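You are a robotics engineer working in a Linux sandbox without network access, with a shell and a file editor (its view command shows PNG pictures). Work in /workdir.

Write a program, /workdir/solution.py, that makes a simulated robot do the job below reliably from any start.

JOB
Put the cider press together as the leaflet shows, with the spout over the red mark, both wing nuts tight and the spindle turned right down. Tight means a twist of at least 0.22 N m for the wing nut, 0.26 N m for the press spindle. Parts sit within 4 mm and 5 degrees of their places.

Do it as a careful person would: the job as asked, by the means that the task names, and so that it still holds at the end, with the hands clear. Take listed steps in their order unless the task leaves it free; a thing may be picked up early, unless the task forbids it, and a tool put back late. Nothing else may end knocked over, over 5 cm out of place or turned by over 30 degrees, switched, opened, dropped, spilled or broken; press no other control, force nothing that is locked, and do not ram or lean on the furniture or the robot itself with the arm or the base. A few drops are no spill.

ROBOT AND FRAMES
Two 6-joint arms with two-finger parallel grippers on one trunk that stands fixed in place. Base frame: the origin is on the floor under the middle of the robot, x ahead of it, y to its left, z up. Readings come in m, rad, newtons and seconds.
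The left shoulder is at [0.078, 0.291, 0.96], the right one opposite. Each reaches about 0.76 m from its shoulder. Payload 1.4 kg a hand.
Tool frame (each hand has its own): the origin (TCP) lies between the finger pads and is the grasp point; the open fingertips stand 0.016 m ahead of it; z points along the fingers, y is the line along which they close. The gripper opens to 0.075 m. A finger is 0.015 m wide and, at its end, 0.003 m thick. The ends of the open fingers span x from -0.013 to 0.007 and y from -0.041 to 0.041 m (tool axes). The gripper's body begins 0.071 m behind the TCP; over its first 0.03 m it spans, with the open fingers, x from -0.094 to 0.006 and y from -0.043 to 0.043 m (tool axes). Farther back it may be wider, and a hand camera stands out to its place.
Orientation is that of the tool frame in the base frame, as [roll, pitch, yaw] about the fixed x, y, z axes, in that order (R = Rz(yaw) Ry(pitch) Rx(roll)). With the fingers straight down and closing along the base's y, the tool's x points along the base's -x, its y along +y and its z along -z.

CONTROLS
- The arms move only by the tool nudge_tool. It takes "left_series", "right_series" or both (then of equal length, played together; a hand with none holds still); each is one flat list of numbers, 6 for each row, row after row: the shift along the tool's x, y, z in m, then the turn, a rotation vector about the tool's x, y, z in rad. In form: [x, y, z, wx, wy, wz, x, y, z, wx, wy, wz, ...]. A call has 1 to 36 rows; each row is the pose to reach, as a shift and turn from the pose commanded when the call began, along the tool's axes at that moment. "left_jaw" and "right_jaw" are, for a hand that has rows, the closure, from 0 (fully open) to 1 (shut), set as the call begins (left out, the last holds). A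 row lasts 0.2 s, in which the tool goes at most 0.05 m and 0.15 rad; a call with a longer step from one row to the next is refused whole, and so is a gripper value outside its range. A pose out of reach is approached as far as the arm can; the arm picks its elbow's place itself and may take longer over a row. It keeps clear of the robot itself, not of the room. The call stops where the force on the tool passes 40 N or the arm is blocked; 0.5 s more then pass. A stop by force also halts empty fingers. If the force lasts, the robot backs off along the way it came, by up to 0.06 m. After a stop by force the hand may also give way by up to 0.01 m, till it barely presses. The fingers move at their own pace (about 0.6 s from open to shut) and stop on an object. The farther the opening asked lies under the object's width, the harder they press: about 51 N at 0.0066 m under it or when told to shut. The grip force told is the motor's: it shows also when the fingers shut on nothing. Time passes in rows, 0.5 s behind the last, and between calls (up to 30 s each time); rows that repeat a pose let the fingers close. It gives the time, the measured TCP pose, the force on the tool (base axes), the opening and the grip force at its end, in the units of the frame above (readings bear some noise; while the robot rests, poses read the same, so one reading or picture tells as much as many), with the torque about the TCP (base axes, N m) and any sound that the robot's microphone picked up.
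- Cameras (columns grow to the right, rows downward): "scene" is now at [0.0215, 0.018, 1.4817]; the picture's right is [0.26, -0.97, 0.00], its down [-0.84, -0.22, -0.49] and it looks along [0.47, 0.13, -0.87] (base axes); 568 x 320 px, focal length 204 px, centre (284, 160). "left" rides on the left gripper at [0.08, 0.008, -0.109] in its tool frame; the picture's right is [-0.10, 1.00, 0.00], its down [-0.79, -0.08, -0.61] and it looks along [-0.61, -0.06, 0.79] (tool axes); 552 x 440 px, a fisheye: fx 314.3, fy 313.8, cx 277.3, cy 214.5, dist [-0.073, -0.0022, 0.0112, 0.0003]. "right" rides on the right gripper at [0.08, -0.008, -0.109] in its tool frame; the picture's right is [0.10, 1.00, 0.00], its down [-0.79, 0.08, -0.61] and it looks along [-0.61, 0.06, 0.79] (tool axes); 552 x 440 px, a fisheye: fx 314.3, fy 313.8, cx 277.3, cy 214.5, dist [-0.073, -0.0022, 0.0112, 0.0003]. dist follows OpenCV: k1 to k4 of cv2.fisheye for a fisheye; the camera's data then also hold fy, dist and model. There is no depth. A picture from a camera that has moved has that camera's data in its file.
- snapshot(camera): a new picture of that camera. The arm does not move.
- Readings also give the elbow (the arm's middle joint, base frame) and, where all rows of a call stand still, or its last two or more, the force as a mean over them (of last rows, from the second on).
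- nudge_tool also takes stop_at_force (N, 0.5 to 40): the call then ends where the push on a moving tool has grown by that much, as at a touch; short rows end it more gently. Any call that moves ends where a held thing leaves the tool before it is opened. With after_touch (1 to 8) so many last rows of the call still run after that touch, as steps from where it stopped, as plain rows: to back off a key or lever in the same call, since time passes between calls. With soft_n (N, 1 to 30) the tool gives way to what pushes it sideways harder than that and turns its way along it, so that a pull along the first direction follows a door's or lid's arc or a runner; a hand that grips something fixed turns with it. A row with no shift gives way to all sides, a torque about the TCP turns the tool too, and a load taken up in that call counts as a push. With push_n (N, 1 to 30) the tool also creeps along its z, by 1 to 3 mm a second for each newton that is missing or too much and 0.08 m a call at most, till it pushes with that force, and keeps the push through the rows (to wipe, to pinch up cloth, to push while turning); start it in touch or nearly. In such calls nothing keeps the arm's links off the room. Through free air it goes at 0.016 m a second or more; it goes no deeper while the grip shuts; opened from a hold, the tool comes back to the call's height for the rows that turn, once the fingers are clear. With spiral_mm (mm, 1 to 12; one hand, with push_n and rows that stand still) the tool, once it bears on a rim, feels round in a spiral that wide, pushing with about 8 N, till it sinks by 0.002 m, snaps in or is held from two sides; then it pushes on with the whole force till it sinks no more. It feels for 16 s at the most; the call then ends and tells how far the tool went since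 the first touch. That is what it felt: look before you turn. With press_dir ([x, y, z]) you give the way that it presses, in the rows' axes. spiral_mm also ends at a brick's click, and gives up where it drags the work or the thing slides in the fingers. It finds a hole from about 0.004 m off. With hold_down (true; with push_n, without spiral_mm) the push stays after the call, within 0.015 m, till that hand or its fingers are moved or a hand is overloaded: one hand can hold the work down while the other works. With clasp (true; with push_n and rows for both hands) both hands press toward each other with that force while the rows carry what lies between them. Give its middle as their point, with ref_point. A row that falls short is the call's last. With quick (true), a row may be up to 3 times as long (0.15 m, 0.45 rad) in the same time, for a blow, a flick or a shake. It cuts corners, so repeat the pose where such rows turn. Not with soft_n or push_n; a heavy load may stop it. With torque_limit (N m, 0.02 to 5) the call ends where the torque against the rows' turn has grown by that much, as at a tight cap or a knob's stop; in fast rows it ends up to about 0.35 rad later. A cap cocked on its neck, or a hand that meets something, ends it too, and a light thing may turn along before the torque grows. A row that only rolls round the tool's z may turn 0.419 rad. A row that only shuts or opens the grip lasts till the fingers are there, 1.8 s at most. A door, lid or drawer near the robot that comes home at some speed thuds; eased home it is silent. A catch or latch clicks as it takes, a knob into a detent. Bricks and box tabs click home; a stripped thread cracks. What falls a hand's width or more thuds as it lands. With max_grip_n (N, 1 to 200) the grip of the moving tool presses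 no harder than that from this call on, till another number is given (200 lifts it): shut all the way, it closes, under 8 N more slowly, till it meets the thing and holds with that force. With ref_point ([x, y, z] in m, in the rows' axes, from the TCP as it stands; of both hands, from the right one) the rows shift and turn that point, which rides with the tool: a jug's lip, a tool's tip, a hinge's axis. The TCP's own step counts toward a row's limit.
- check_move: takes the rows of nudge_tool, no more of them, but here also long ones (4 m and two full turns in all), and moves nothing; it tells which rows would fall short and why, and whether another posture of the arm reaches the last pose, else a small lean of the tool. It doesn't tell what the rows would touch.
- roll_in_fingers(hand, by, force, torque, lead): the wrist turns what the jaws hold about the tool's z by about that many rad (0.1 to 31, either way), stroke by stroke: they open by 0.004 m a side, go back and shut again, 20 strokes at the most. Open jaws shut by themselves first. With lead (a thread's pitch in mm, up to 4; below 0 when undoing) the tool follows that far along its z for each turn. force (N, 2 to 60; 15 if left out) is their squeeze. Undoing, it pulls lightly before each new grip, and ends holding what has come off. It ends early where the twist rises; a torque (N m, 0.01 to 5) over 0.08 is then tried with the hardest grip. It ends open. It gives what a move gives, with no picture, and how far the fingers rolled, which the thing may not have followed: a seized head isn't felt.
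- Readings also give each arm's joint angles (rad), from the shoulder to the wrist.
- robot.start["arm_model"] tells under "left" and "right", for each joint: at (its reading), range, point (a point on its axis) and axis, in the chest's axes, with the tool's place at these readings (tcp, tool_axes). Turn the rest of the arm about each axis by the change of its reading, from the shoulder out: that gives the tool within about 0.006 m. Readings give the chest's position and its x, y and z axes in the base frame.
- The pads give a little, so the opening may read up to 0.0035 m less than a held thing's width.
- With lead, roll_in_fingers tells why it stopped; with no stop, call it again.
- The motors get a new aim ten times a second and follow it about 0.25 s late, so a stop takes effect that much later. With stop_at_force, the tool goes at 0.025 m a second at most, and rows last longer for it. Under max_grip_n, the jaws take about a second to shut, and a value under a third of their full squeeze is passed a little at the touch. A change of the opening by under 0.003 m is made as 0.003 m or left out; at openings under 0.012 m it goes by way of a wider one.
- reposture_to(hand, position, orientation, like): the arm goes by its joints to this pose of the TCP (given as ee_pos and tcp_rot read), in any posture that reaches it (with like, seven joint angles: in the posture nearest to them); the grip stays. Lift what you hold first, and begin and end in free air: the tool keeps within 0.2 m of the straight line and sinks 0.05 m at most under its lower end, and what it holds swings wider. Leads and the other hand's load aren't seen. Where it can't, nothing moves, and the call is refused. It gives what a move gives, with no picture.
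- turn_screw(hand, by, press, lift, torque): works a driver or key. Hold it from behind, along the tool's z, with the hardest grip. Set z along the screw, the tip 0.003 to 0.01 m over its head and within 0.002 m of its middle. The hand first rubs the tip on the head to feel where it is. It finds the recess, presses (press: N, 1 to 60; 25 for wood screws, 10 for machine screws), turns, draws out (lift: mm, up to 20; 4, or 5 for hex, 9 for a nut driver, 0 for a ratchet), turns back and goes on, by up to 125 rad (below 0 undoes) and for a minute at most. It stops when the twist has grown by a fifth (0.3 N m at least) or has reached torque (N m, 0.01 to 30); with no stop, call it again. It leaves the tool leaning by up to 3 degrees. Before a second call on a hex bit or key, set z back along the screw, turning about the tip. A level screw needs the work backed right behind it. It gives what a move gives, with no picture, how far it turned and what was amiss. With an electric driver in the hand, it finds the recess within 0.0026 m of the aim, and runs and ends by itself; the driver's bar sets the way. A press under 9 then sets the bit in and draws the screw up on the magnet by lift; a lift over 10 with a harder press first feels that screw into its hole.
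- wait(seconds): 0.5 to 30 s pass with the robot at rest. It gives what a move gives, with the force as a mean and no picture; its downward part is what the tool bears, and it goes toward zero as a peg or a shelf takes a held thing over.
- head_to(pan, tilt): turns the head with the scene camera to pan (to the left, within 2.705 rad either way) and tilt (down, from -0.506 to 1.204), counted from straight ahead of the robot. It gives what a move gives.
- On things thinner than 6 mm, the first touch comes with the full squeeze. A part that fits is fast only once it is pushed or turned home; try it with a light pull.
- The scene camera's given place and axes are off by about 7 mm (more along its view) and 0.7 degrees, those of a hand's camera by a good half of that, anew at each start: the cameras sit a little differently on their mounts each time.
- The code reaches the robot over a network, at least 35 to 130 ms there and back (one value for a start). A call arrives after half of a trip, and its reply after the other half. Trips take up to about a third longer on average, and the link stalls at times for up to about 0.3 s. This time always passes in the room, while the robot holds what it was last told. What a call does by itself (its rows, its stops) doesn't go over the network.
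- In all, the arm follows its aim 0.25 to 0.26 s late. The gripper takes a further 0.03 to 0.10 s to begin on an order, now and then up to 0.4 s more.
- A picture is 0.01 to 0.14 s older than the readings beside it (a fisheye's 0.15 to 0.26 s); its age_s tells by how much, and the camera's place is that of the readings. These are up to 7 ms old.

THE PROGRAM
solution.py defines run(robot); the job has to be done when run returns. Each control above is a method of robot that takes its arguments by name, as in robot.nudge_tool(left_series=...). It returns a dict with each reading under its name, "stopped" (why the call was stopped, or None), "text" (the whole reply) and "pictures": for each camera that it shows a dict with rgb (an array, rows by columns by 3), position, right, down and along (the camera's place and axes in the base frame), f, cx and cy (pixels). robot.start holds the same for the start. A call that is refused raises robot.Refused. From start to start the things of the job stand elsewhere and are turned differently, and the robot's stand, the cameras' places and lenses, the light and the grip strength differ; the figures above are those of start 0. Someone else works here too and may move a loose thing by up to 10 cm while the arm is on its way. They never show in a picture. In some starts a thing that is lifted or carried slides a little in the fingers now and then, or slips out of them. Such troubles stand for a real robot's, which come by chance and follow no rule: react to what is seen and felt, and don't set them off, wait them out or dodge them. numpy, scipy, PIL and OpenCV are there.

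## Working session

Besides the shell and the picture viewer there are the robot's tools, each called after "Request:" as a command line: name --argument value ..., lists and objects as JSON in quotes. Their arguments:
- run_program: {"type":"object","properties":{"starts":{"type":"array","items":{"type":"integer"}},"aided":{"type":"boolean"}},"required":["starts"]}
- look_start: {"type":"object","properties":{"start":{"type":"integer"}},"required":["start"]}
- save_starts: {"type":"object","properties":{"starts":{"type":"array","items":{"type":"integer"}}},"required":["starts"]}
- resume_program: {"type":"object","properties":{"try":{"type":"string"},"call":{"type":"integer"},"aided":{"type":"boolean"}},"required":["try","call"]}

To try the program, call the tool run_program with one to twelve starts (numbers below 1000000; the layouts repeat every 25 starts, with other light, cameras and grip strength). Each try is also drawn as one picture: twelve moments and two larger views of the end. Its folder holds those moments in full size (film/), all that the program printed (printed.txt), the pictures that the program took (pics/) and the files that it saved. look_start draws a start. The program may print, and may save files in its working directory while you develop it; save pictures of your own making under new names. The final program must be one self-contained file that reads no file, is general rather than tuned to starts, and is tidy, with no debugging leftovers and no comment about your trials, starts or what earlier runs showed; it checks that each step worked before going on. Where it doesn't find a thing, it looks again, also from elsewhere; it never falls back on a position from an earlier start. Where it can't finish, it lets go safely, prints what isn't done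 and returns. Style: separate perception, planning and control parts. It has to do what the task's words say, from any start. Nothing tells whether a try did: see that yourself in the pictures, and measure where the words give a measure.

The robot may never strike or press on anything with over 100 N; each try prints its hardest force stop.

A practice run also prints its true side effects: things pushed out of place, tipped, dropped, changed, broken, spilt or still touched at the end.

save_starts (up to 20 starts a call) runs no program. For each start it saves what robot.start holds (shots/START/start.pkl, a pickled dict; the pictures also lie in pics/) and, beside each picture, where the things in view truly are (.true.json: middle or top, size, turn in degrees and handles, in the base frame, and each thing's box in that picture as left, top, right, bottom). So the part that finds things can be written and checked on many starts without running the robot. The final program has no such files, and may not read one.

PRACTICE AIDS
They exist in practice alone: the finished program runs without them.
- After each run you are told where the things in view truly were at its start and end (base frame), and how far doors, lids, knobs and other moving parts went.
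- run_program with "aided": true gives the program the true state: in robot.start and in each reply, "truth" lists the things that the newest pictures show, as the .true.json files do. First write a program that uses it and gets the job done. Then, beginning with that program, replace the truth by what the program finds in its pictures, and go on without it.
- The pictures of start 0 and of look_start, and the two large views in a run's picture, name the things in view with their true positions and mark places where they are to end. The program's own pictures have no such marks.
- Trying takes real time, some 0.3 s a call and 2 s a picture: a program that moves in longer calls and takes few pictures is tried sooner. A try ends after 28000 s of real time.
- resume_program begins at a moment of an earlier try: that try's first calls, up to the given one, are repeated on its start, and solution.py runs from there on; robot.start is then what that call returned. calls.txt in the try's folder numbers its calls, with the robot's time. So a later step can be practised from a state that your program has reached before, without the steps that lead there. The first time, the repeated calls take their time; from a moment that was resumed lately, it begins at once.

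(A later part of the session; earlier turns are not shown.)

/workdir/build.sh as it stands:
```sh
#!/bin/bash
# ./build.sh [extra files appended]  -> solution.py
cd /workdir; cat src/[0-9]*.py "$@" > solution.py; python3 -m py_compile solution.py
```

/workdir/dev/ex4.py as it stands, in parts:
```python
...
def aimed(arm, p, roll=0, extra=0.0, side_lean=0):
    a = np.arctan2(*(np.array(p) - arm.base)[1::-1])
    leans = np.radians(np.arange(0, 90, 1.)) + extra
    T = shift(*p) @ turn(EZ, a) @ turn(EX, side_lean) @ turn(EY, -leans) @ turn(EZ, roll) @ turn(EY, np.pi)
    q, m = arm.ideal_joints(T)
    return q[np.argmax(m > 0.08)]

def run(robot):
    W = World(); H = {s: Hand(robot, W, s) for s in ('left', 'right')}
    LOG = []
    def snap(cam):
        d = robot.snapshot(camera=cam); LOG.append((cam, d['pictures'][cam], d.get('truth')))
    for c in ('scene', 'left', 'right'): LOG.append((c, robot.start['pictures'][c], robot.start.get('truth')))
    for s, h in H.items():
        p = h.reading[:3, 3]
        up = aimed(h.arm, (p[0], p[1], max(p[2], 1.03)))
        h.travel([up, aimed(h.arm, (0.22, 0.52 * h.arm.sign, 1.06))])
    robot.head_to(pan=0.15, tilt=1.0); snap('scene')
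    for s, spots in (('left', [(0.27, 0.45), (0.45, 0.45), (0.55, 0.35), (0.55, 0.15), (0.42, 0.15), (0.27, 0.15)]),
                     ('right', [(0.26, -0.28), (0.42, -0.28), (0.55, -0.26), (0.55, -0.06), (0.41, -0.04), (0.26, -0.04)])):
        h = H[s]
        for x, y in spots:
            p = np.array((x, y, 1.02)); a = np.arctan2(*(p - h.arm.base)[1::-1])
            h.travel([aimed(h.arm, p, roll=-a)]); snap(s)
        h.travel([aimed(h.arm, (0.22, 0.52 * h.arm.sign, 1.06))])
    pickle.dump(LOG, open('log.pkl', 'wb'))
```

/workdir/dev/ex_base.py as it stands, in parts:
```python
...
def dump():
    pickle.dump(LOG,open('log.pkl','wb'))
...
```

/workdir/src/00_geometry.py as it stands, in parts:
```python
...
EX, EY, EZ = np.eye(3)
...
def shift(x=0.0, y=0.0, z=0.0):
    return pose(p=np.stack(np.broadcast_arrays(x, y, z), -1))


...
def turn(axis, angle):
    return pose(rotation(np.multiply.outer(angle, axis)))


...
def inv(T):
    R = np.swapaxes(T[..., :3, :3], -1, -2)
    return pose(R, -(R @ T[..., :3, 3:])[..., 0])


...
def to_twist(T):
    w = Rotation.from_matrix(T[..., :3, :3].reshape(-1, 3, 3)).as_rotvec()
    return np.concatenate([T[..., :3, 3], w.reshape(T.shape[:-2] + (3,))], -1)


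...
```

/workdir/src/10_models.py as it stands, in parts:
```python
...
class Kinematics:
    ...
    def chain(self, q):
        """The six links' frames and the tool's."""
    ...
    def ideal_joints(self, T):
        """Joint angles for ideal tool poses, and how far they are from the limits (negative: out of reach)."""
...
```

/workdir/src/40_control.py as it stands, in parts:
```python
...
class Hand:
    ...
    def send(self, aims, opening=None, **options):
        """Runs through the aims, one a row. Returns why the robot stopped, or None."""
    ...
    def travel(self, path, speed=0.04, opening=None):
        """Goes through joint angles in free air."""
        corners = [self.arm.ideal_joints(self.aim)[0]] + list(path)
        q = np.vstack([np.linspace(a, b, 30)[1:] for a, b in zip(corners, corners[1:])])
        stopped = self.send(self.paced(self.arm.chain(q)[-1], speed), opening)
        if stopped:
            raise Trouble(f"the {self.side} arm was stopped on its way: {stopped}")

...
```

View /workdir/view/a.png

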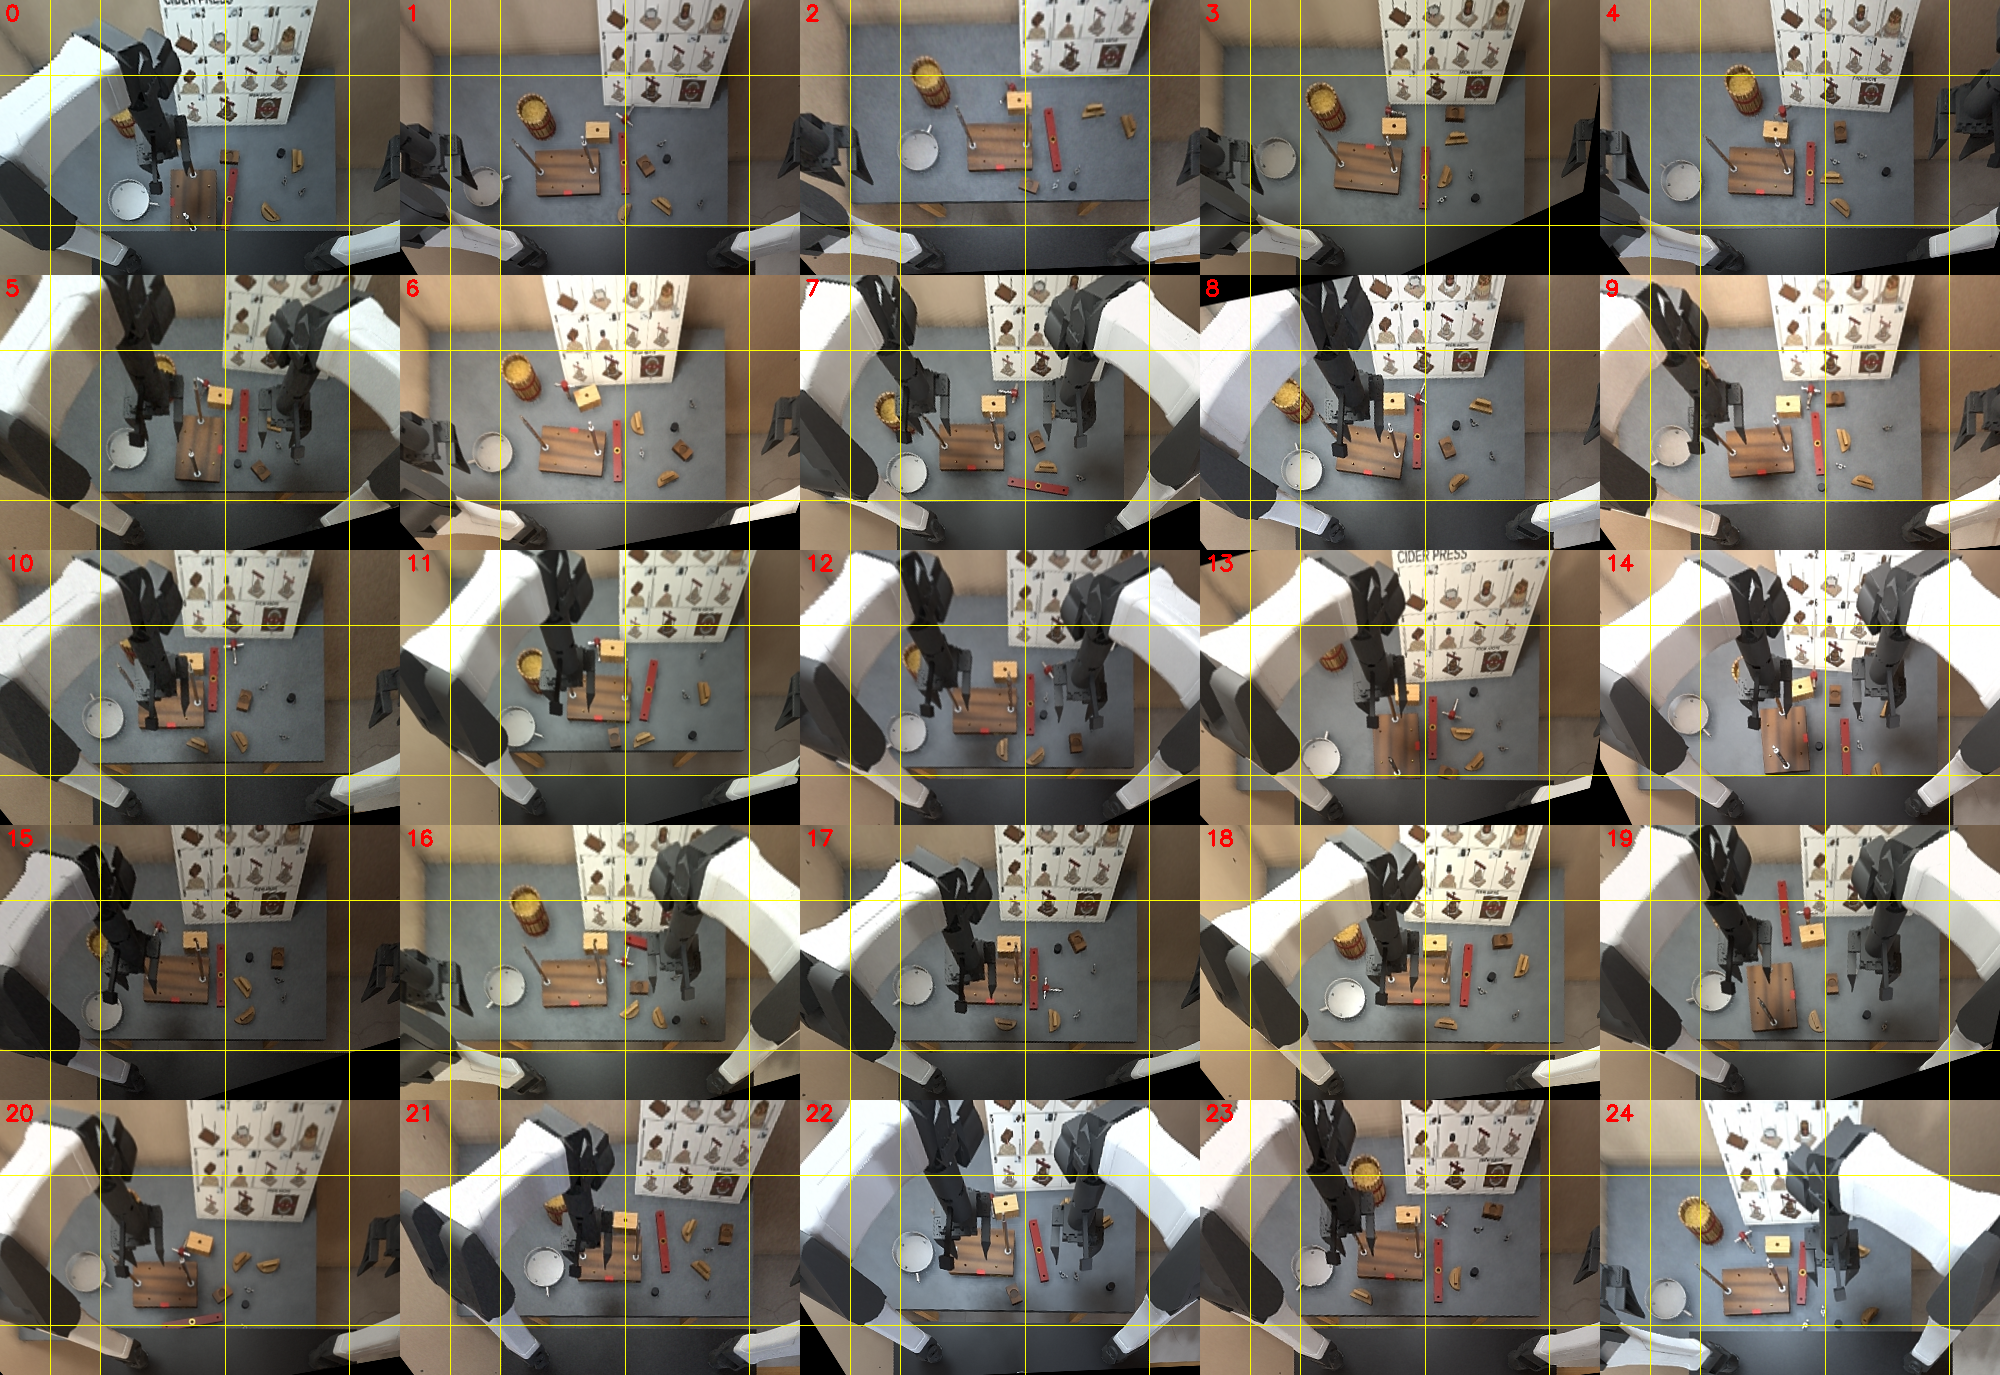

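```bash
cd /workdir && python3 - <<'EOF'
s=open('dev/ex4.py').read()
s=s.replace("""    pickle.dump(LOG, open('log.pkl', 'wb'))""","""    pickle.dump(LOG, open('log.pkl', 'wb'))
    h = H['left']; q0 = aimed(h.arm, (0.47, 0.3, 1.0), roll=0.3, extra=0.1); h.travel([q0]); R = []
    d = np.array([0.002, 0.002, 0.002, 0.005, 0.005, 0.005])
    for k in [1, 2, 3, 4, 5, 4, 3, 2, 1, 0, -1, -2, -3, -3, -2, -1, 0, 1, 2, 2]:
        q = q0 + k * d
        h.send([h.arm.chain(q)[-1]] * 2); R.append((q, h.joints, h.force, h.moment, h.reply['time']))
    pickle.dump(R, open('steps.pkl', 'wb'))
    print(h.reply['text'])
    rng = np.random.default_rng(int(abs(robot.start['left_ee_pos'][0]) * 1e4))
    for i in range(15):
        while True:
            p = rng.uniform((0.2, -0.1, 0.77), (0.6, 0.55, 1.05))
            T = shift(*p) @ turn(EZ, rng.uniform(-2, 2)) @ turn(EY, -rng.uniform(0, 1.4)) @ turn(EZ, rng.uniform(-3.1, 3.1)) @ turn(EY, np.pi)
            q, m = h.arm.ideal_joints(T)
            if m > 0.02: break
        r = robot.check_move(left_series=to_twist(inv(h.aim) @ T).tolist())
        print('CHK', p.round(2), q.round(2), r['text'][:300].replace('\\n', ' | '))
""")
open('dev/ex4.py','w').write(s)
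EOF
./build.sh dev/ex4.py
```

```text
(no output)
```

Request:
run_program --starts '[26,28,30,31,32,33,38,39,41,44,45,49]' --aided true

```text
start 26: the program ran to its end; ended at 62 s after 66 calls; force stops 0; side effects: none; picture: runs/008_start26/film.png
truly, at the start (base frame, m): press frame middle [0.4, 0.233, 0.844], turned -88.0 degrees; juice pan middle [0.351, 0.551, 0.752], turned 26.0 degrees; basket of apple pulp middle [0.593, 0.341, 0.785], turned 11.0 degrees; half-round board middle [0.243, 0.014, 0.756], turned -16.0 degrees; half-round board middle [0.28, -0.145, 0.756], turned -128.0 degrees; press block middle [0.43, -0.074, 0.751], turned -56.0 degrees; thrust pad middle [0.459, -0.157, 0.751], turned 153.0 degrees; cross beam middle [0.44, 0.012, 0.749], turned 3.0 degrees; wing nut middle [0.283, -0.292, 0.75], turned -16.0 degrees; wing nut middle [0.521, -0.135, 0.75], turned -60.0 degrees; press spindle middle [0.639, -0.005, 0.752], turned -119.0 degrees
truly, at the end (base frame, m): press frame middle [0.4, 0.233, 0.844], turned -88.0 degrees; juice pan middle [0.351, 0.551, 0.752], turned 26.0 degrees; basket of apple pulp middle [0.593, 0.341, 0.785], turned 11.0 degrees; half-round board middle [0.243, 0.014, 0.756], turned -16.0 degrees; half-round board middle [0.28, -0.145, 0.756], turned -128.0 degrees; press block middle [0.43, -0.074, 0.751], turned -56.0 degrees; thrust pad middle [0.459, -0.157, 0.751], turned 153.0 degrees; cross beam middle [0.44, 0.012, 0.749], turned 3.0 degrees; wing nut middle [0.283, -0.292, 0.75], turned -16.0 degrees; wing nut middle [0.521, -0.135, 0.75], turned -60.0 degrees; press spindle middle [0.639, -0.005, 0.752], turned -119.0 degrees; spindle rest middle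 [0.558, 0.115, 0.757], turned -90.0 degrees
eft_joint angles: [-0.026, 0.614, 0.0, 0.929, 1.459, 1.573, 0.279]
left_elbow: [0.232, 0.3048, 1.1758]
right_ee_pos: [0.2203, -0.5206, 1.0601]
right_tcp_rot: [-3.14, 0.209, 2.198]
right_force: [-2.1, 3.3, -2.7]
right_mean force: [-1.87, 2.12, -3.1]
right_moment: [0.0, 0.01, 0.01]
right_gripper_width: 0.0749
right_grasp_force: 0.0
right_joint angles: [-0.941, 0.024, 0.0, 1.463, 1.445, 1.573, 0.002]
right_elbow: [0.0761, -0.3211, 1.224]
left joints allow a turn about the tool's z of: [2.443, -1.745]
chest position: [-0.0001, 0.0, 0.9601]
chest axes: [[1.0, 0.0, 0.0], [0.0, 1.0, 0.0], [0.0, 0.0, 1.0]]
head pan, tilt: [0.152, 1.002]
CHK [0.36 0.31 0.86] [-0.55  0.15  2.56  0.15  0.81  1.5 ] every row is in reach
CHK [0.24 0.25 0.98] [ 0.2  -0.72  2.33  1.01  1.35 -0.72] every row is in reach
CHK [0.22 0.53 0.97] [-1.1   0.2   1.65  1.38  1.52  0.96] every row is in reach
CHK [ 0.42 -0.06  0.92] [0.52 1.04 0.78 1.15 0.71 0.48] every row is in reach
CHK [0.28 0.26 0.79] [0.54 0.09 2.67 0.11 2.17 0.46] left hand would fall short: row 1 (row 1: the arm would meet the robot's body; short by 0.025 m and 0.052 rad; no clear posture reaches the last pose from here; it does with the tool turned by [-0.175, 0.192, -0.017] rad about the base axes)
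CHK [ 0.31 -0.02  0.79] [ 1.26  0.79  2.39 -1.14  2.63  0.05] left hand would fall short: row 1 (row 1: the arm would meet the robot's body; short by 0.024 m and 0.087 rad; no clear posture reaches the last pose from here; it does with the tool turned by [0.017, 0.244, -0.105] rad about the base axes)
CHK [0.46 0.01 0.96] [ 0.41  0.73  1.06  0.98  0.81 -0.34] every row is in reach
CHK [0.42 0.49 0.84] [-0.2   0.78  1.47  1.01  2.07 -1.16] every row is in reach
CHK [ 0.42 -0.04  1.03] [ 1.02  0.25  1.88  0.12  2.17 -1.76] every row is in reach
CHK [0.55 0.01 0.82] [0.41 1.21 0.64 0.9  1.28 0.54] every row is in reach
CHK [0.36 0.46 0.97] [-0.72  0.33  1.53  1.22  1.16  0.39] every row is in reach
CHK [0.29 0.13 0.92] [ 1.03  0.58  1.62  1.49  2.04 -0.95] every row is in reach
CHK [0.41 0.29 1.04] [ 0.17 -0.52  2.5   0.09  2.1   1.73] every row is in reach
CHK [0.23 0.35 0.9 ] [ 0.74 -0.57  2.9   0.65  2.83  0.82] left hand would fall short: row 1 (row 1: the arm would meet the robot's body; short by 0.028 m and 0.122 rad; no clear posture reaches the last pose from here; it does with the tool turned by [0.035, 0.192, 0.489] rad about the base axes)
CHK [0.23 0.22 1.03] [ 0.38 -0.16  1.76  1.52  1.61  0.31] every row is in reach

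start 28: the program ran to its end; ended at 64 s after 66 calls; force stops 0; side effects: none; picture: runs/008_start28/film.png
truly, at the start (base frame, m): press frame middle [0.404, 0.216, 0.844], turned 85.0 degrees; juice pan middle [0.445, 0.586, 0.752], turned 155.0 degrees; basket of apple pulp middle [0.61, 0.364, 0.785], turned -138.0 degrees; half-round board middle [0.376, -0.088, 0.756], turned 162.0 degrees; half-round board middle [0.532, -0.127, 0.756], turned -85.0 degrees; press block middle [0.622, -0.12, 0.751], turned -3.0 degrees; thrust pad middle [0.296, -0.203, 0.751], turned -98.0 degrees; cross beam middle [0.372, -0.002, 0.749], turned -2.0 degrees; wing nut middle [0.289, -0.071, 0.75], turned -58.0 degrees; wing nut middle [0.384, -0.188, 0.75], turned -177.0 degrees; press spindle middle [0.626, 0.11, 0.751], turned 176.0 degrees; spindle rest middle [0.558, 0.115, 0.757], turned -90.0 degrees
truly, at the end (base frame, m): press frame middle [0.404, 0.216, 0.844], turned 85.0 degrees; juice pan middle [0.445, 0.586, 0.752], turned 155.0 degrees; basket of apple pulp middle [0.61, 0.364, 0.785], turned -138.0 degrees; half-round board middle [0.376, -0.088, 0.756], turned 162.0 degrees; half-round board middle [0.532, -0.127, 0.756], turned -85.0 degrees; press block middle [0.622, -0.12, 0.751], turned -3.0 degrees; thrust pad middle [0.296, -0.203, 0.751], turned -98.0 degrees; cross beam middle [0.372, -0.002, 0.749], turned -2.0 degrees; wing nut middle [0.289, -0.071, 0.75], turned -58.0 degrees; wing nut middle [0.384, -0.188, 0.75], turned -177.0 degrees; press spindle middle [0.626, 0.11, 0.751], turned 176.0 degrees; spindle rest middle [0.558, 0.115, 0.757], turned -90.0 degrees
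time: 62.9
left_ee_pos: [0.4666, 0.2994, 0.9989]
left_tcp_rot: [-3.105, 0.136, -2.834]
left_force: [2.8, 1.1, 2.3]
left_mean force: [2.17, 0.3, 2.04]
left_moment: [0.0, -0.03, -0.06]
left_gripper_width: 0.0751
left_grasp_force: 0.0
left_joint angles: [-0.028, 0.611, 0.0, 0.934, 1.457, 1.573, 0.278]
left_elbow: [0.231, 0.3049, 1.1759]
right_ee_pos: [0.2192, -0.52, 1.059]
right_tcp_rot: [-3.14, 0.208, 2.198]
right_force: [0.7, -0.4, 1.0]
right_mean force: [0.41, -1.0, 0.7]
right_moment: [0.0, -0.02, 0.0]
right_gripper_width: 0.0751
right_grasp_force: 0.0
right_joint angles: [-0.942, 0.021, 0.0, 1.471, 1.442, 1.573, 0.0]
right_elbow: [0.0749, -0.3209, 1.2239]
left joints allow a turn about the tool's z of: [2.443, -1.745]
chest position: [-0.0, 0.0, 0.9601]
chest axes: [[1.0, 0.0, 0.0], [0.0, 1.0, 0.0], [0.0, 0.0, 1.0]]
head pan, tilt: [0.152, 0.998]
CHK [0.24 0.23 0.97] [ 1.   -0.79  2.52  0.86  2.19 -0.4 ] every row is in reach
CHK [ 0.33 -0.06  0.87] [ 0.81  0.29  2.31 -0.25  1.   -1.69] every row is in reach
CHK [0.46 0.05 0.98] [ 0.35  0.27  1.81  0.38  0.71 -1.23] every row is in reach
CHK [0.32 0.41 0.89] [-0.06 -0.01  2.34  0.5   2.01 -0.7 ] every row is in reach
CHK [0.32 0.2  1.02] [ 0.14 -1.01  2.86 -0.08  1.45  1.03] every row is in reach
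CHK [0.34 0.25 0.84] [-0.18  0.31  2.21  0.52  0.97  0.11] every row is in reach
CHK [0.4  0.49 0.84] [-0.86  0.51  2.63 -1.13  0.46 -0.89] every row is in reach
CHK [0.26 0.51 0.88] [-0.87 -0.26  2.6   0.08  1.47 -0.04] every row is in reach
CHK [0.59 0.37 0.77] [ 0.17  1.11  1.54 -0.32  2.5  -0.93] every row is in reach
CHK [0.57 0.18 0.91] [0.37 0.53 1.68 0.18 2.25 0.94] every row is in reach
CHK [0.58 0.18 1.03] [ 0.29  0.19  1.98 -0.33  1.93  0.74] every row is in reach
CHK [0.55 0.11 0.91] [ 0.65  1.19  0.53  1.44  2.32 -1.48] left hand would fall short: row 1 (row 1: joint 4 at its end (1 is at the shoulder); short by 0.208 m and 2.321 rad; another posture of the arm reaches the last pose)
CHK [0.44 0.08 0.95] [0.59 0.6  1.16 1.18 1.88 0.68] every row is in reach
CHK [0.29 0.15 0.8 ] [0.7  0.19 2.45 0.18 1.86 0.25] every row is in reach
CHK [0.57 0.39 0.82] [-0.26  0.71  1.62  0.32  1.56  1.43] every row is in reach

start 30: the program ran to its end; ended at 68 s after 66 calls; force stops 0; side effects: none; picture: runs/008_start30/film.png
truly, at the start (base frame, m): press frame middle [0.4, 0.097, 0.844], turned -4.0 degrees; juice pan middle [0.39, 0.39, 0.752], turned -133.0 degrees; basket of apple pulp middle [0.645, 0.229, 0.785], turned -106.0 degrees; half-round board middle [0.603, -0.206, 0.756], turned 119.0 degrees; half-round board middle [0.505, -0.186, 0.756], turned -105.0 degrees; press block middle [0.316, -0.142, 0.751], turned -51.0 degrees; thrust pad middle [0.345, -0.052, 0.751], turned 50.0 degrees; cross beam middle [0.515, -0.077, 0.749], turned -2.0 degrees; wing nut middle [0.418, -0.215, 0.75], turned -144.0 degrees; wing nut middle [0.357, -0.288, 0.75], turned -158.0 degrees; press spindle middle [0.631, 0.084,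 0.751], turned 63.0 degrees; spindle rest middle [0.599, 0.015, 0.757], turned -98.0 degrees
truly, at the end (base frame, m): press frame middle [0.4, 0.097, 0.844], turned -4.0 degrees; juice pan middle [0.39, 0.39, 0.752], turned -133.0 degrees; basket of apple pulp middle [0.645, 0.229, 0.785], turned -106.0 degrees; half-round board middle [0.603, -0.206, 0.756], turned 119.0 degrees; half-round board middle [0.505, -0.186, 0.756], turned -105.0 degrees; press block middle [0.316, -0.142, 0.751], turned -51.0 degrees; thrust pad middle [0.345, -0.052, 0.751], turned 50.0 degrees; cross beam middle [0.515, -0.077, 0.749], turned -2.0 degrees; wing nut middle [0.418, -0.215, 0.75], turned -144.0 degrees; wing nut middle [0.357, -0.288, 0.75], turned -158.0 degrees; press spindle middle [0.631, 0.084, 0.751], turned 63.0 degrees; spindle rest middle [0.599, 0.015, 0.757], turned -98.0 degrees
.4666, 0.2998, 0.998]
left_tcp_rot: [-3.105, 0.129, -2.834]
left_force: [-4.7, 0.7, -3.8]
left_mean force: [-4.63, 0.43, -2.72]
left_moment: [-0.06, -0.05, -0.04]
left_gripper_width: 0.0751
left_grasp_force: 0.0
left_joint angles: [-0.028, 0.616, 0.0, 0.929, 1.463, 1.571, 0.276]
left_elbow: [0.2329, 0.305, 1.175]
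right_ee_pos: [0.2211, -0.5236, 1.0589]
right_tcp_rot: [-3.14, 0.209, 2.196]
right_force: [2.6, -3.6, 1.8]
right_mean force: [2.48, -3.05, 2.7]
right_moment: [-0.03, 0.04, -0.01]
right_gripper_width: 0.0751
right_grasp_force: 0.0
right_joint angles: [-0.946, 0.035, 0.0, 1.457, 1.44, 1.573, 0.0]
right_elbow: [0.0769, -0.3239, 1.2239]
left joints allow a turn about the tool's z of: [2.443, -1.745]
chest position: [-0.0, -0.0001, 0.9603]
chest axes: [[1.0, 0.0, 0.0], [0.0, 1.0, 0.0], [0.0, 0.0, 1.0]]
head pan, tilt: [0.15, 1.002]
CHK [ 0.26 -0.04  0.96] [ 1.4   0.2   2.05  0.21  2.62 -0.04] every row is in reach
CHK [0.28 0.44 0.97] [-0.61 -0.05  1.89  1.23  1.26 -1.27] every row is in reach
CHK [0.32 0.24 0.99] [ 0.16 -0.38  2.14  0.89  1.64  0.86] every row is in reach
CHK [0.41 0.54 0.85] [-0.64  0.79  1.24  1.27  1.25 -1.94] every row is in reach
CHK [0.47 0.35 0.99] [-0.52  0.27  2.05  0.    0.48  0.92] every row is in reach
CHK [0.29 0.07 0.85] [ 0.9   0.41  1.87  0.83  1.62 -0.79] every row is in reach
CHK [0.49 0.06 0.9 ] [0.3  0.57 1.62 0.45 1.15 1.26] every row is in reach
CHK [0.55 0.13 0.93] [ 0.35  0.34  2.1  -0.46  1.73  0.4 ] every row is in reach
CHK [0.39 0.15 1.04] [0.84 0.22 1.67 1.02 2.73 0.43] every row is in reach
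CHK [0.39 0.33 0.94] [-0.25  0.4   1.54  1.25  1.14 -0.59] every row is in reach
CHK [0.5  0.16 0.81] [ 0.17  0.51  2.26 -0.46  0.97 -1.17] every row is in reach
CHK [ 0.26 -0.08  0.79] [ 1.24  0.63  1.88  0.39  1.7  -1.66] left hand would fall short: row 1 (row 1: joint 6 at its end (1 is at the shoulder); short by 0.266 m and 1.71 rad; no clear posture reaches the last pose from here; it does with the tool turned by [-0.122, 0.489, -0.122] rad about the base axes)
CHK [0.44 0.19 0.93] [ 0.18 -0.08  2.58 -0.32  1.6   1.76] every row is in reach
CHK [0.24 0.13 0.84] [ 1.22  0.52  2.11  0.89  2.18 -0.59] left hand would fall short: row 1 (row 1: the arm would meet the robot's body; short by 0.022 m and 0.157 rad; no clear posture reaches the last pose from here; it does with the tool turned by [0.105, 0.401, 0.314] rad about the base axes)
CHK [0.24 0.3  1.01] [-0.23 -0.33  1.99  1.44  1.56  1.21] every row is in reach

start 31: the program ran to its end; ended at 62 s after 66 calls; force stops 0; side effects: none; picture: runs/008_start31/film.png
truly, at the start (base frame, m): press frame middle [0.391, 0.208, 0.844], turned 84.0 degrees; juice pan middle [0.384, 0.537, 0.752], turned -161.0 degrees; basket of apple pulp middle [0.654, 0.39, 0.785], turned -25.0 degrees; half-round board middle [0.29, -0.163, 0.756], turned -63.0 degrees; half-round board middle [0.503, -0.045, 0.756], turned 10.0 degrees; press block middle [0.395, -0.226, 0.751], turned -45.0 degrees; thrust pad middle [0.487, -0.196, 0.751], turned -28.0 degrees; cross beam middle [0.394, 0.032, 0.749], turned 1.0 degrees; wing nut middle [0.578, -0.269, 0.75], turned 32.0 degrees; wing nut middle [0.386, -0.066, 0.75], turned -171.0 degrees; press spindle middle [0.606, 0.22, 0.781], turned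 -96.0 degrees
truly, at the end (base frame, m): press frame middle [0.391, 0.208, 0.844], turned 84.0 degrees; juice pan middle [0.384, 0.537, 0.752], turned -161.0 degrees; basket of apple pulp middle [0.654, 0.39, 0.785], turned -25.0 degrees; half-round board middle [0.29, -0.163, 0.756], turned -63.0 degrees; half-round board middle [0.503, -0.045, 0.756], turned 10.0 degrees; press block middle [0.395, -0.226, 0.751], turned -45.0 degrees; thrust pad middle [0.487, -0.196, 0.751], turned -28.0 degrees; cross beam middle [0.394, 0.032, 0.749], turned 1.0 degrees; wing nut middle [0.578, -0.269, 0.75], turned 32.0 degrees; wing nut middle [0.386, -0.066, 0.75], turned -171.0 degrees; press spindle middle [0.606, 0.22, 0.781], turned -96.0 degrees; spindle rest middle [0.6, 0.147, 0.757], turned -69.0 degrees; leaflet middle [0.763, 0.025, 0.873], turned -88.0 degrees
time: 60.8
left_ee_pos: [0.4667, 0.2984, 0.9981]
left_tcp_rot: [-3.105, 0.131, -2.836]
left_force: [0.6, 0.3, 0.3]
left_mean force: [-0.33, 0.19, 0.11]
left_moment: [-0.07, -0.03, 0.0]
left_gripper_width: 0.0749
left_grasp_force: 0.0
left_joint angles: [-0.026, 0.616, 0.0, 0.929, 1.461, 1.571, 0.278]
left_elbow: [0.2328, 0.304, 1.175]
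right_ee_pos: [0.2194, -0.5215, 1.0595]
right_tcp_rot: [3.141, 0.209, 2.199]
right_force: [-0.2, -0.9, -1.2]
right_mean force: [0.31, -1.54, -1.03]
right_moment: [-0.03, 0.01, 0.03]
right_gripper_width: 0.0749
right_grasp_force: 0.1
right_joint angles: [-0.948, 0.024, 0.0, 1.464, 1.443, 1.569, -0.005]
right_elbow: [0.0749, -0.3209, 1.2238]
left joints allow a turn about the tool's z of: [2.443, -1.745]
chest position: [0.0, 0.0001, 0.9599]
chest axes: [[1.0, 0.0, 0.0], [0.0, 1.0, 0.0], [0.0, 0.0, 1.0]]
head pan, tilt: [0.148, 0.998]
CHK [0.27 0.12 1.02] [ 0.63 -0.16  1.84  1.31  1.16 -1.77] every row is in reach
CHK [0.39 0.04 0.81] [ 0.73  0.6   2.64 -1.34  1.69 -0.13] every row is in reach
CHK [0.32 0.18 0.92] [-0.17  0.19  2.36  0.61  0.58  1.2 ] every row is in reach
CHK [0.25 0.03 0.92] [ 1.05 -0.1   2.22  0.47  1.71 -0.14] every row is in reach
CHK [0.23 0.38 0.99] [-1.06 -0.6   2.33  1.06  0.78 -0.33] every row is in reach
CHK [0.48 0.25 0.95] [ 0.53  0.52  1.94  0.49  2.79 -2.01] left hand would fall short: row 1 (row 1: joint 4 at its end (1 is at the shoulder); short by 0.065 m and 2.688 rad; another posture of the arm reaches the last pose)
CHK [0.57 0.26 0.8 ] [-0.    1.05  0.96  1.05  1.07 -1.54] every row is in reach
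CHK [0.5  0.48 0.79] [-0.19  0.95  2.33 -1.29  2.42  1.89] every row is in reach
CHK [0.52 0.21 0.81] [ 0.27  0.89  1.22  1.    1.49 -1.51] every row is in reach
CHK [0.37 0.52 0.78] [-0.39  0.69  1.84  0.62  1.86 -1.42] every row is in reach
CHK [0.47 0.1  0.82] [ 0.6   1.03  0.99  1.15  1.8  -0.57] every row is in reach
CHK [0.45 0.41 0.84] [0.01 0.95 1.23 1.16 2.31 0.  ] every row is in reach
CHK [0.42 0.52 0.86] [-0.18  0.69  1.8   0.38  2.55 -0.75] every row is in reach
CHK [0.23 0.49 0.99] [-0.55 -0.52  2.29  0.86  2.25  1.28] every row is in reach
CHK [0.37 0.31 0.93] [ 0.48  0.28  2.07  0.9   2.42 -1.11] every row is in reach

start 32: the program ran to its end; ended at 66 s after 66 calls; force stops 0; side effects: none; picture: runs/008_start32/film.png
truly, at the start (base frame, m): press frame middle [0.399, 0.202, 0.844], turned -90.0 degrees; juice pan middle [0.295, 0.47, 0.752], turned -164.0 degrees; basket of apple pulp middle [0.502, 0.472, 0.785], turned 79.0 degrees; half-round board middle [0.328, -0.089, 0.756], turned -93.0 degrees; half-round board middle [0.55, -0.105, 0.756], turned -175.0 degrees; press block middle [0.425, -0.052, 0.751], turned -67.0 degrees; thrust pad middle [0.448, 0.046, 0.751], turned 0.0 degrees; cross beam middle [0.249, -0.056, 0.749], turned 80.0 degrees; wing nut middle [0.281, -0.226, 0.75], turned -115.0 degrees; wing nut middle [0.488, -0.258, 0.75], turned 119.0 degrees; press spindle middle [0.619, 0.063, 0.751], turned -12.0 degrees; spindle rest middle [0.558, 0.115, 0.757], turned -90.0 degrees
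truly, at the end (base frame, m): press frame middle [0.399, 0.202, 0.844], turned -90.0 degrees; juice pan middle [0.295, 0.47, 0.752], turned -164.0 degrees; basket of apple pulp middle [0.502, 0.472, 0.785], turned 79.0 degrees; half-round board middle [0.328, -0.089, 0.756], turned -93.0 degrees; half-round board middle [0.55, -0.105, 0.756], turned -175.0 degrees; press block middle [0.425, -0.052, 0.751], turned -67.0 degrees; thrust pad middle [0.448, 0.046, 0.751], turned 0.0 degrees; cross beam middle [0.249, -0.056, 0.749], turned 80.0 degrees; wing nut middle [0.281, -0.226, 0.75], turned -115.0 degrees; wing nut middle [0.488, -0.258, 0.75], turned 119.0 degrees; press spindle middle [0.619, 0.063, 0.751], turned -12.0 degrees; spindle rest middle [0.558, 0.115, 0.757], turned -90.0 degrees
time: 64.0
left_ee_pos: [0.4672, 0.3007, 0.9982]
left_tcp_rot: [-3.107, 0.133, -2.833]
left_force: [-7.2, -0.1, -3.0]
left_mean force: [-6.26, 0.36, -3.04]
left_moment: [-0.06, 0.0, -0.02]
left_gripper_width: 0.075
left_grasp_force: 0.0
left_joint angles: [-0.03, 0.616, 0.0, 0.927, 1.461, 1.573, 0.278]
left_elbow: [0.2331, 0.3049, 1.175]
right_ee_pos: [0.2191, -0.5201, 1.0596]
right_tcp_rot: [-3.136, 0.207, 2.199]
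right_force: [-0.1, 0.6, -1.8]
right_mean force: [-0.28, 0.39, -2.08]
right_moment: [-0.06, 0.01, -0.02]
right_gripper_width: 0.075
right_grasp_force: 0.0
right_joint angles: [-0.942, 0.021, 0.0, 1.468, 1.445, 1.576, 0.0]
right_elbow: [0.0752, -0.3211, 1.224]
left joints allow a turn about the tool's z of: [2.443, -1.745]
chest position: [0.0001, -0.0001, 0.9599]
chest axes: [[1.0, 0.0, 0.0], [0.0, 1.0, 0.0], [0.0, 0.0, 1.0]]
head pan, tilt: [0.148, 1.0]
CHK [0.43 0.19 0.98] [ 0.6   0.37  1.55  1.02  2.18 -0.66] every row is in reach
CHK [0.22 0.18 0.85] [ 1.08 -0.16  2.56  0.77  1.79 -1.57] every row is in reach
CHK [0.57 0.33 0.83] [-0.05  1.13  0.66  1.23  1.42 -0.76] every row is in reach
CHK [0.56 0.11 0.88] [0.13 0.73 1.6  0.12 0.97 1.21] every row is in reach
CHK [0.49 0.37 0.79] [-0.22  0.78  1.49  0.66  1.38 -0.08] every row is in reach
CHK [ 0.25 -0.09  0.79] [ 1.22  0.61  2.46 -0.82  2.1   1.5 ] left hand would fall short: row 1 (row 1: the arm would meet the robot's body; short by 0.104 m and 0.192 rad; no clear posture reaches the last pose from here)
CHK [ 0.46 -0.02  0.94] [0.53 0.52 1.52 0.5  1.34 1.2 ] every row is in reach
CHK [0.26 0.12 0.94] [ 1.04 -0.75  2.97 -0.22  1.86 -1.  ] every row is in reach
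CHK [0.25 0.07 1.02] [ 1.11  0.13  1.55  1.49  1.72 -1.37] every row is in reach
CHK [0.38 0.16 0.92] [0.11 0.36 1.77 1.02 1.17 1.09] every row is in reach
CHK [0.28 0.01 0.96] [ 1.14 -0.29  2.64 -0.27  1.79 -1.21] every row is in reach
CHK [0.52 0.34 0.86] [-0.12  0.74  1.26  1.06  1.72  1.42] every row is in reach
CHK [0.34 0.53 0.87] [-0.86  0.38  1.83  0.87  1.45  1.26] every row is in reach
CHK [0.39 0.41 0.81] [-0.4   0.54  1.86  0.65  1.49  0.18] every row is in reach
CHK [0.53 0.27 1.02] [-0.01  0.73  0.69  1.47  1.12 -1.07] every row is in reach

start 33: the program ran to its end; ended at 61 s after 66 calls; force stops 0; side effects: none; picture: runs/008_start33/film.png
truly, at the start (base frame, m): press frame middle [0.374, 0.202, 0.844], turned -99.0 degrees; juice pan middle [0.322, 0.472, 0.752], turned 105.0 degrees; basket of apple pulp middle [0.548, 0.482, 0.785], turned 59.0 degrees; half-round board middle [0.262, -0.13, 0.756], turned -50.0 degrees; half-round board middle [0.559, -0.231, 0.756], turned -105.0 degrees; press block middle [0.391, -0.094, 0.751], turned 112.0 degrees; thrust pad middle [0.479, -0.129, 0.751], turned 23.0 degrees; cross beam middle [0.433, 0.023, 0.749], turned -2.0 degrees; wing nut middle [0.357, -0.27, 0.75], turned -152.0 degrees; wing nut middle [0.488, -0.2, 0.75], turned -121.0 degrees; press spindle middle [0.608, 0.009, 0.751], turned -113.0 degrees
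truly, at the end (base frame, m): press frame middle [0.374, 0.202, 0.844], turned -99.0 degrees; juice pan middle [0.322, 0.472, 0.752], turned 105.0 degrees; basket of apple pulp middle [0.548, 0.482, 0.785], turned 59.0 degrees; half-round board middle [0.262, -0.13, 0.756], turned -50.0 degrees; half-round board middle [0.559, -0.231, 0.756], turned -105.0 degrees; press block middle [0.391, -0.094, 0.751], turned 112.0 degrees; thrust pad middle [0.479, -0.129, 0.751], turned 23.0 degrees; cross beam middle [0.433, 0.023, 0.749], turned -2.0 degrees; wing nut middle [0.357, -0.27, 0.75], turned -152.0 degrees; wing nut middle [0.488, -0.2, 0.75], turned -121.0 degrees; press spindle middle [0.608, 0.009, 0.751], turned -113.0 degrees; spindle rest middle [0.558, 0.115, 0.757], turned -90.0 degrees
time: 60.3
left_ee_pos: [0.4658, 0.2997, 0.9962]
left_tcp_rot: [-3.105, 0.129, -2.836]
left_force: [5.9, 1.5, 2.2]
left_mean force: [6.13, 0.84, 2.13]
left_moment: [-0.03, 0.0, -0.04]
left_gripper_width: 0.075
left_grasp_force: 0.0
left_joint angles: [-0.028, 0.611, 0.0, 0.944, 1.452, 1.571, 0.274]
left_elbow: [0.232, 0.305, 1.176]
right_ee_pos: [0.2197, -0.5202, 1.059]
right_tcp_rot: [3.142, 0.206, 2.194]
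right_force: [-0.9, 1.3, -1.7]
right_mean force: [0.09, 0.99, -1.26]
right_moment: [0.03, 0.0, -0.06]
right_gripper_width: 0.075
right_grasp_force: 0.0
right_joint angles: [-0.944, 0.024, 0.0, 1.466, 1.443, 1.571, 0.003]
right_elbow: [0.076, -0.3211, 1.224]
left joints allow a turn about the tool's z of: [2.443, -1.745]
chest position: [-0.0001, 0.0, 0.9601]
chest axes: [[1.0, 0.0, 0.0], [0.0, 1.0, 0.0], [0.0, 0.0, 1.0]]
head pan, tilt: [0.148, 0.998]
CHK [0.42 0.19 0.93] [ 0.36  0.1   1.98  0.5   1.72 -0.05] every row is in reach
CHK [0.56 0.03 0.9 ] [0.34 0.78 1.23 0.72 1.27 1.98] every row is in reach
CHK [0.44 0.34 0.79] [-0.    0.45  2.18  0.17  1.56 -1.38] every row is in reach
CHK [0.59 0.41 0.97] [ 0.06  0.57  1.63  0.04  2.3  -1.21] every row is in reach
CHK [0.4  0.13 0.94] [ 0.1   0.05  2.45 -0.18  0.87  1.48] every row is in reach
CHK [0.36 0.46 0.94] [-0.18  0.36  1.69  1.12  2.43  0.98] every row is in reach
CHK [0.51 0.08 0.96] [ 0.42  0.49  1.35  0.69  1.37 -0.36] every row is in reach
CHK [0.34 0.39 0.88] [-0.28  0.2   1.98  0.97  1.88  1.33] every row is in reach
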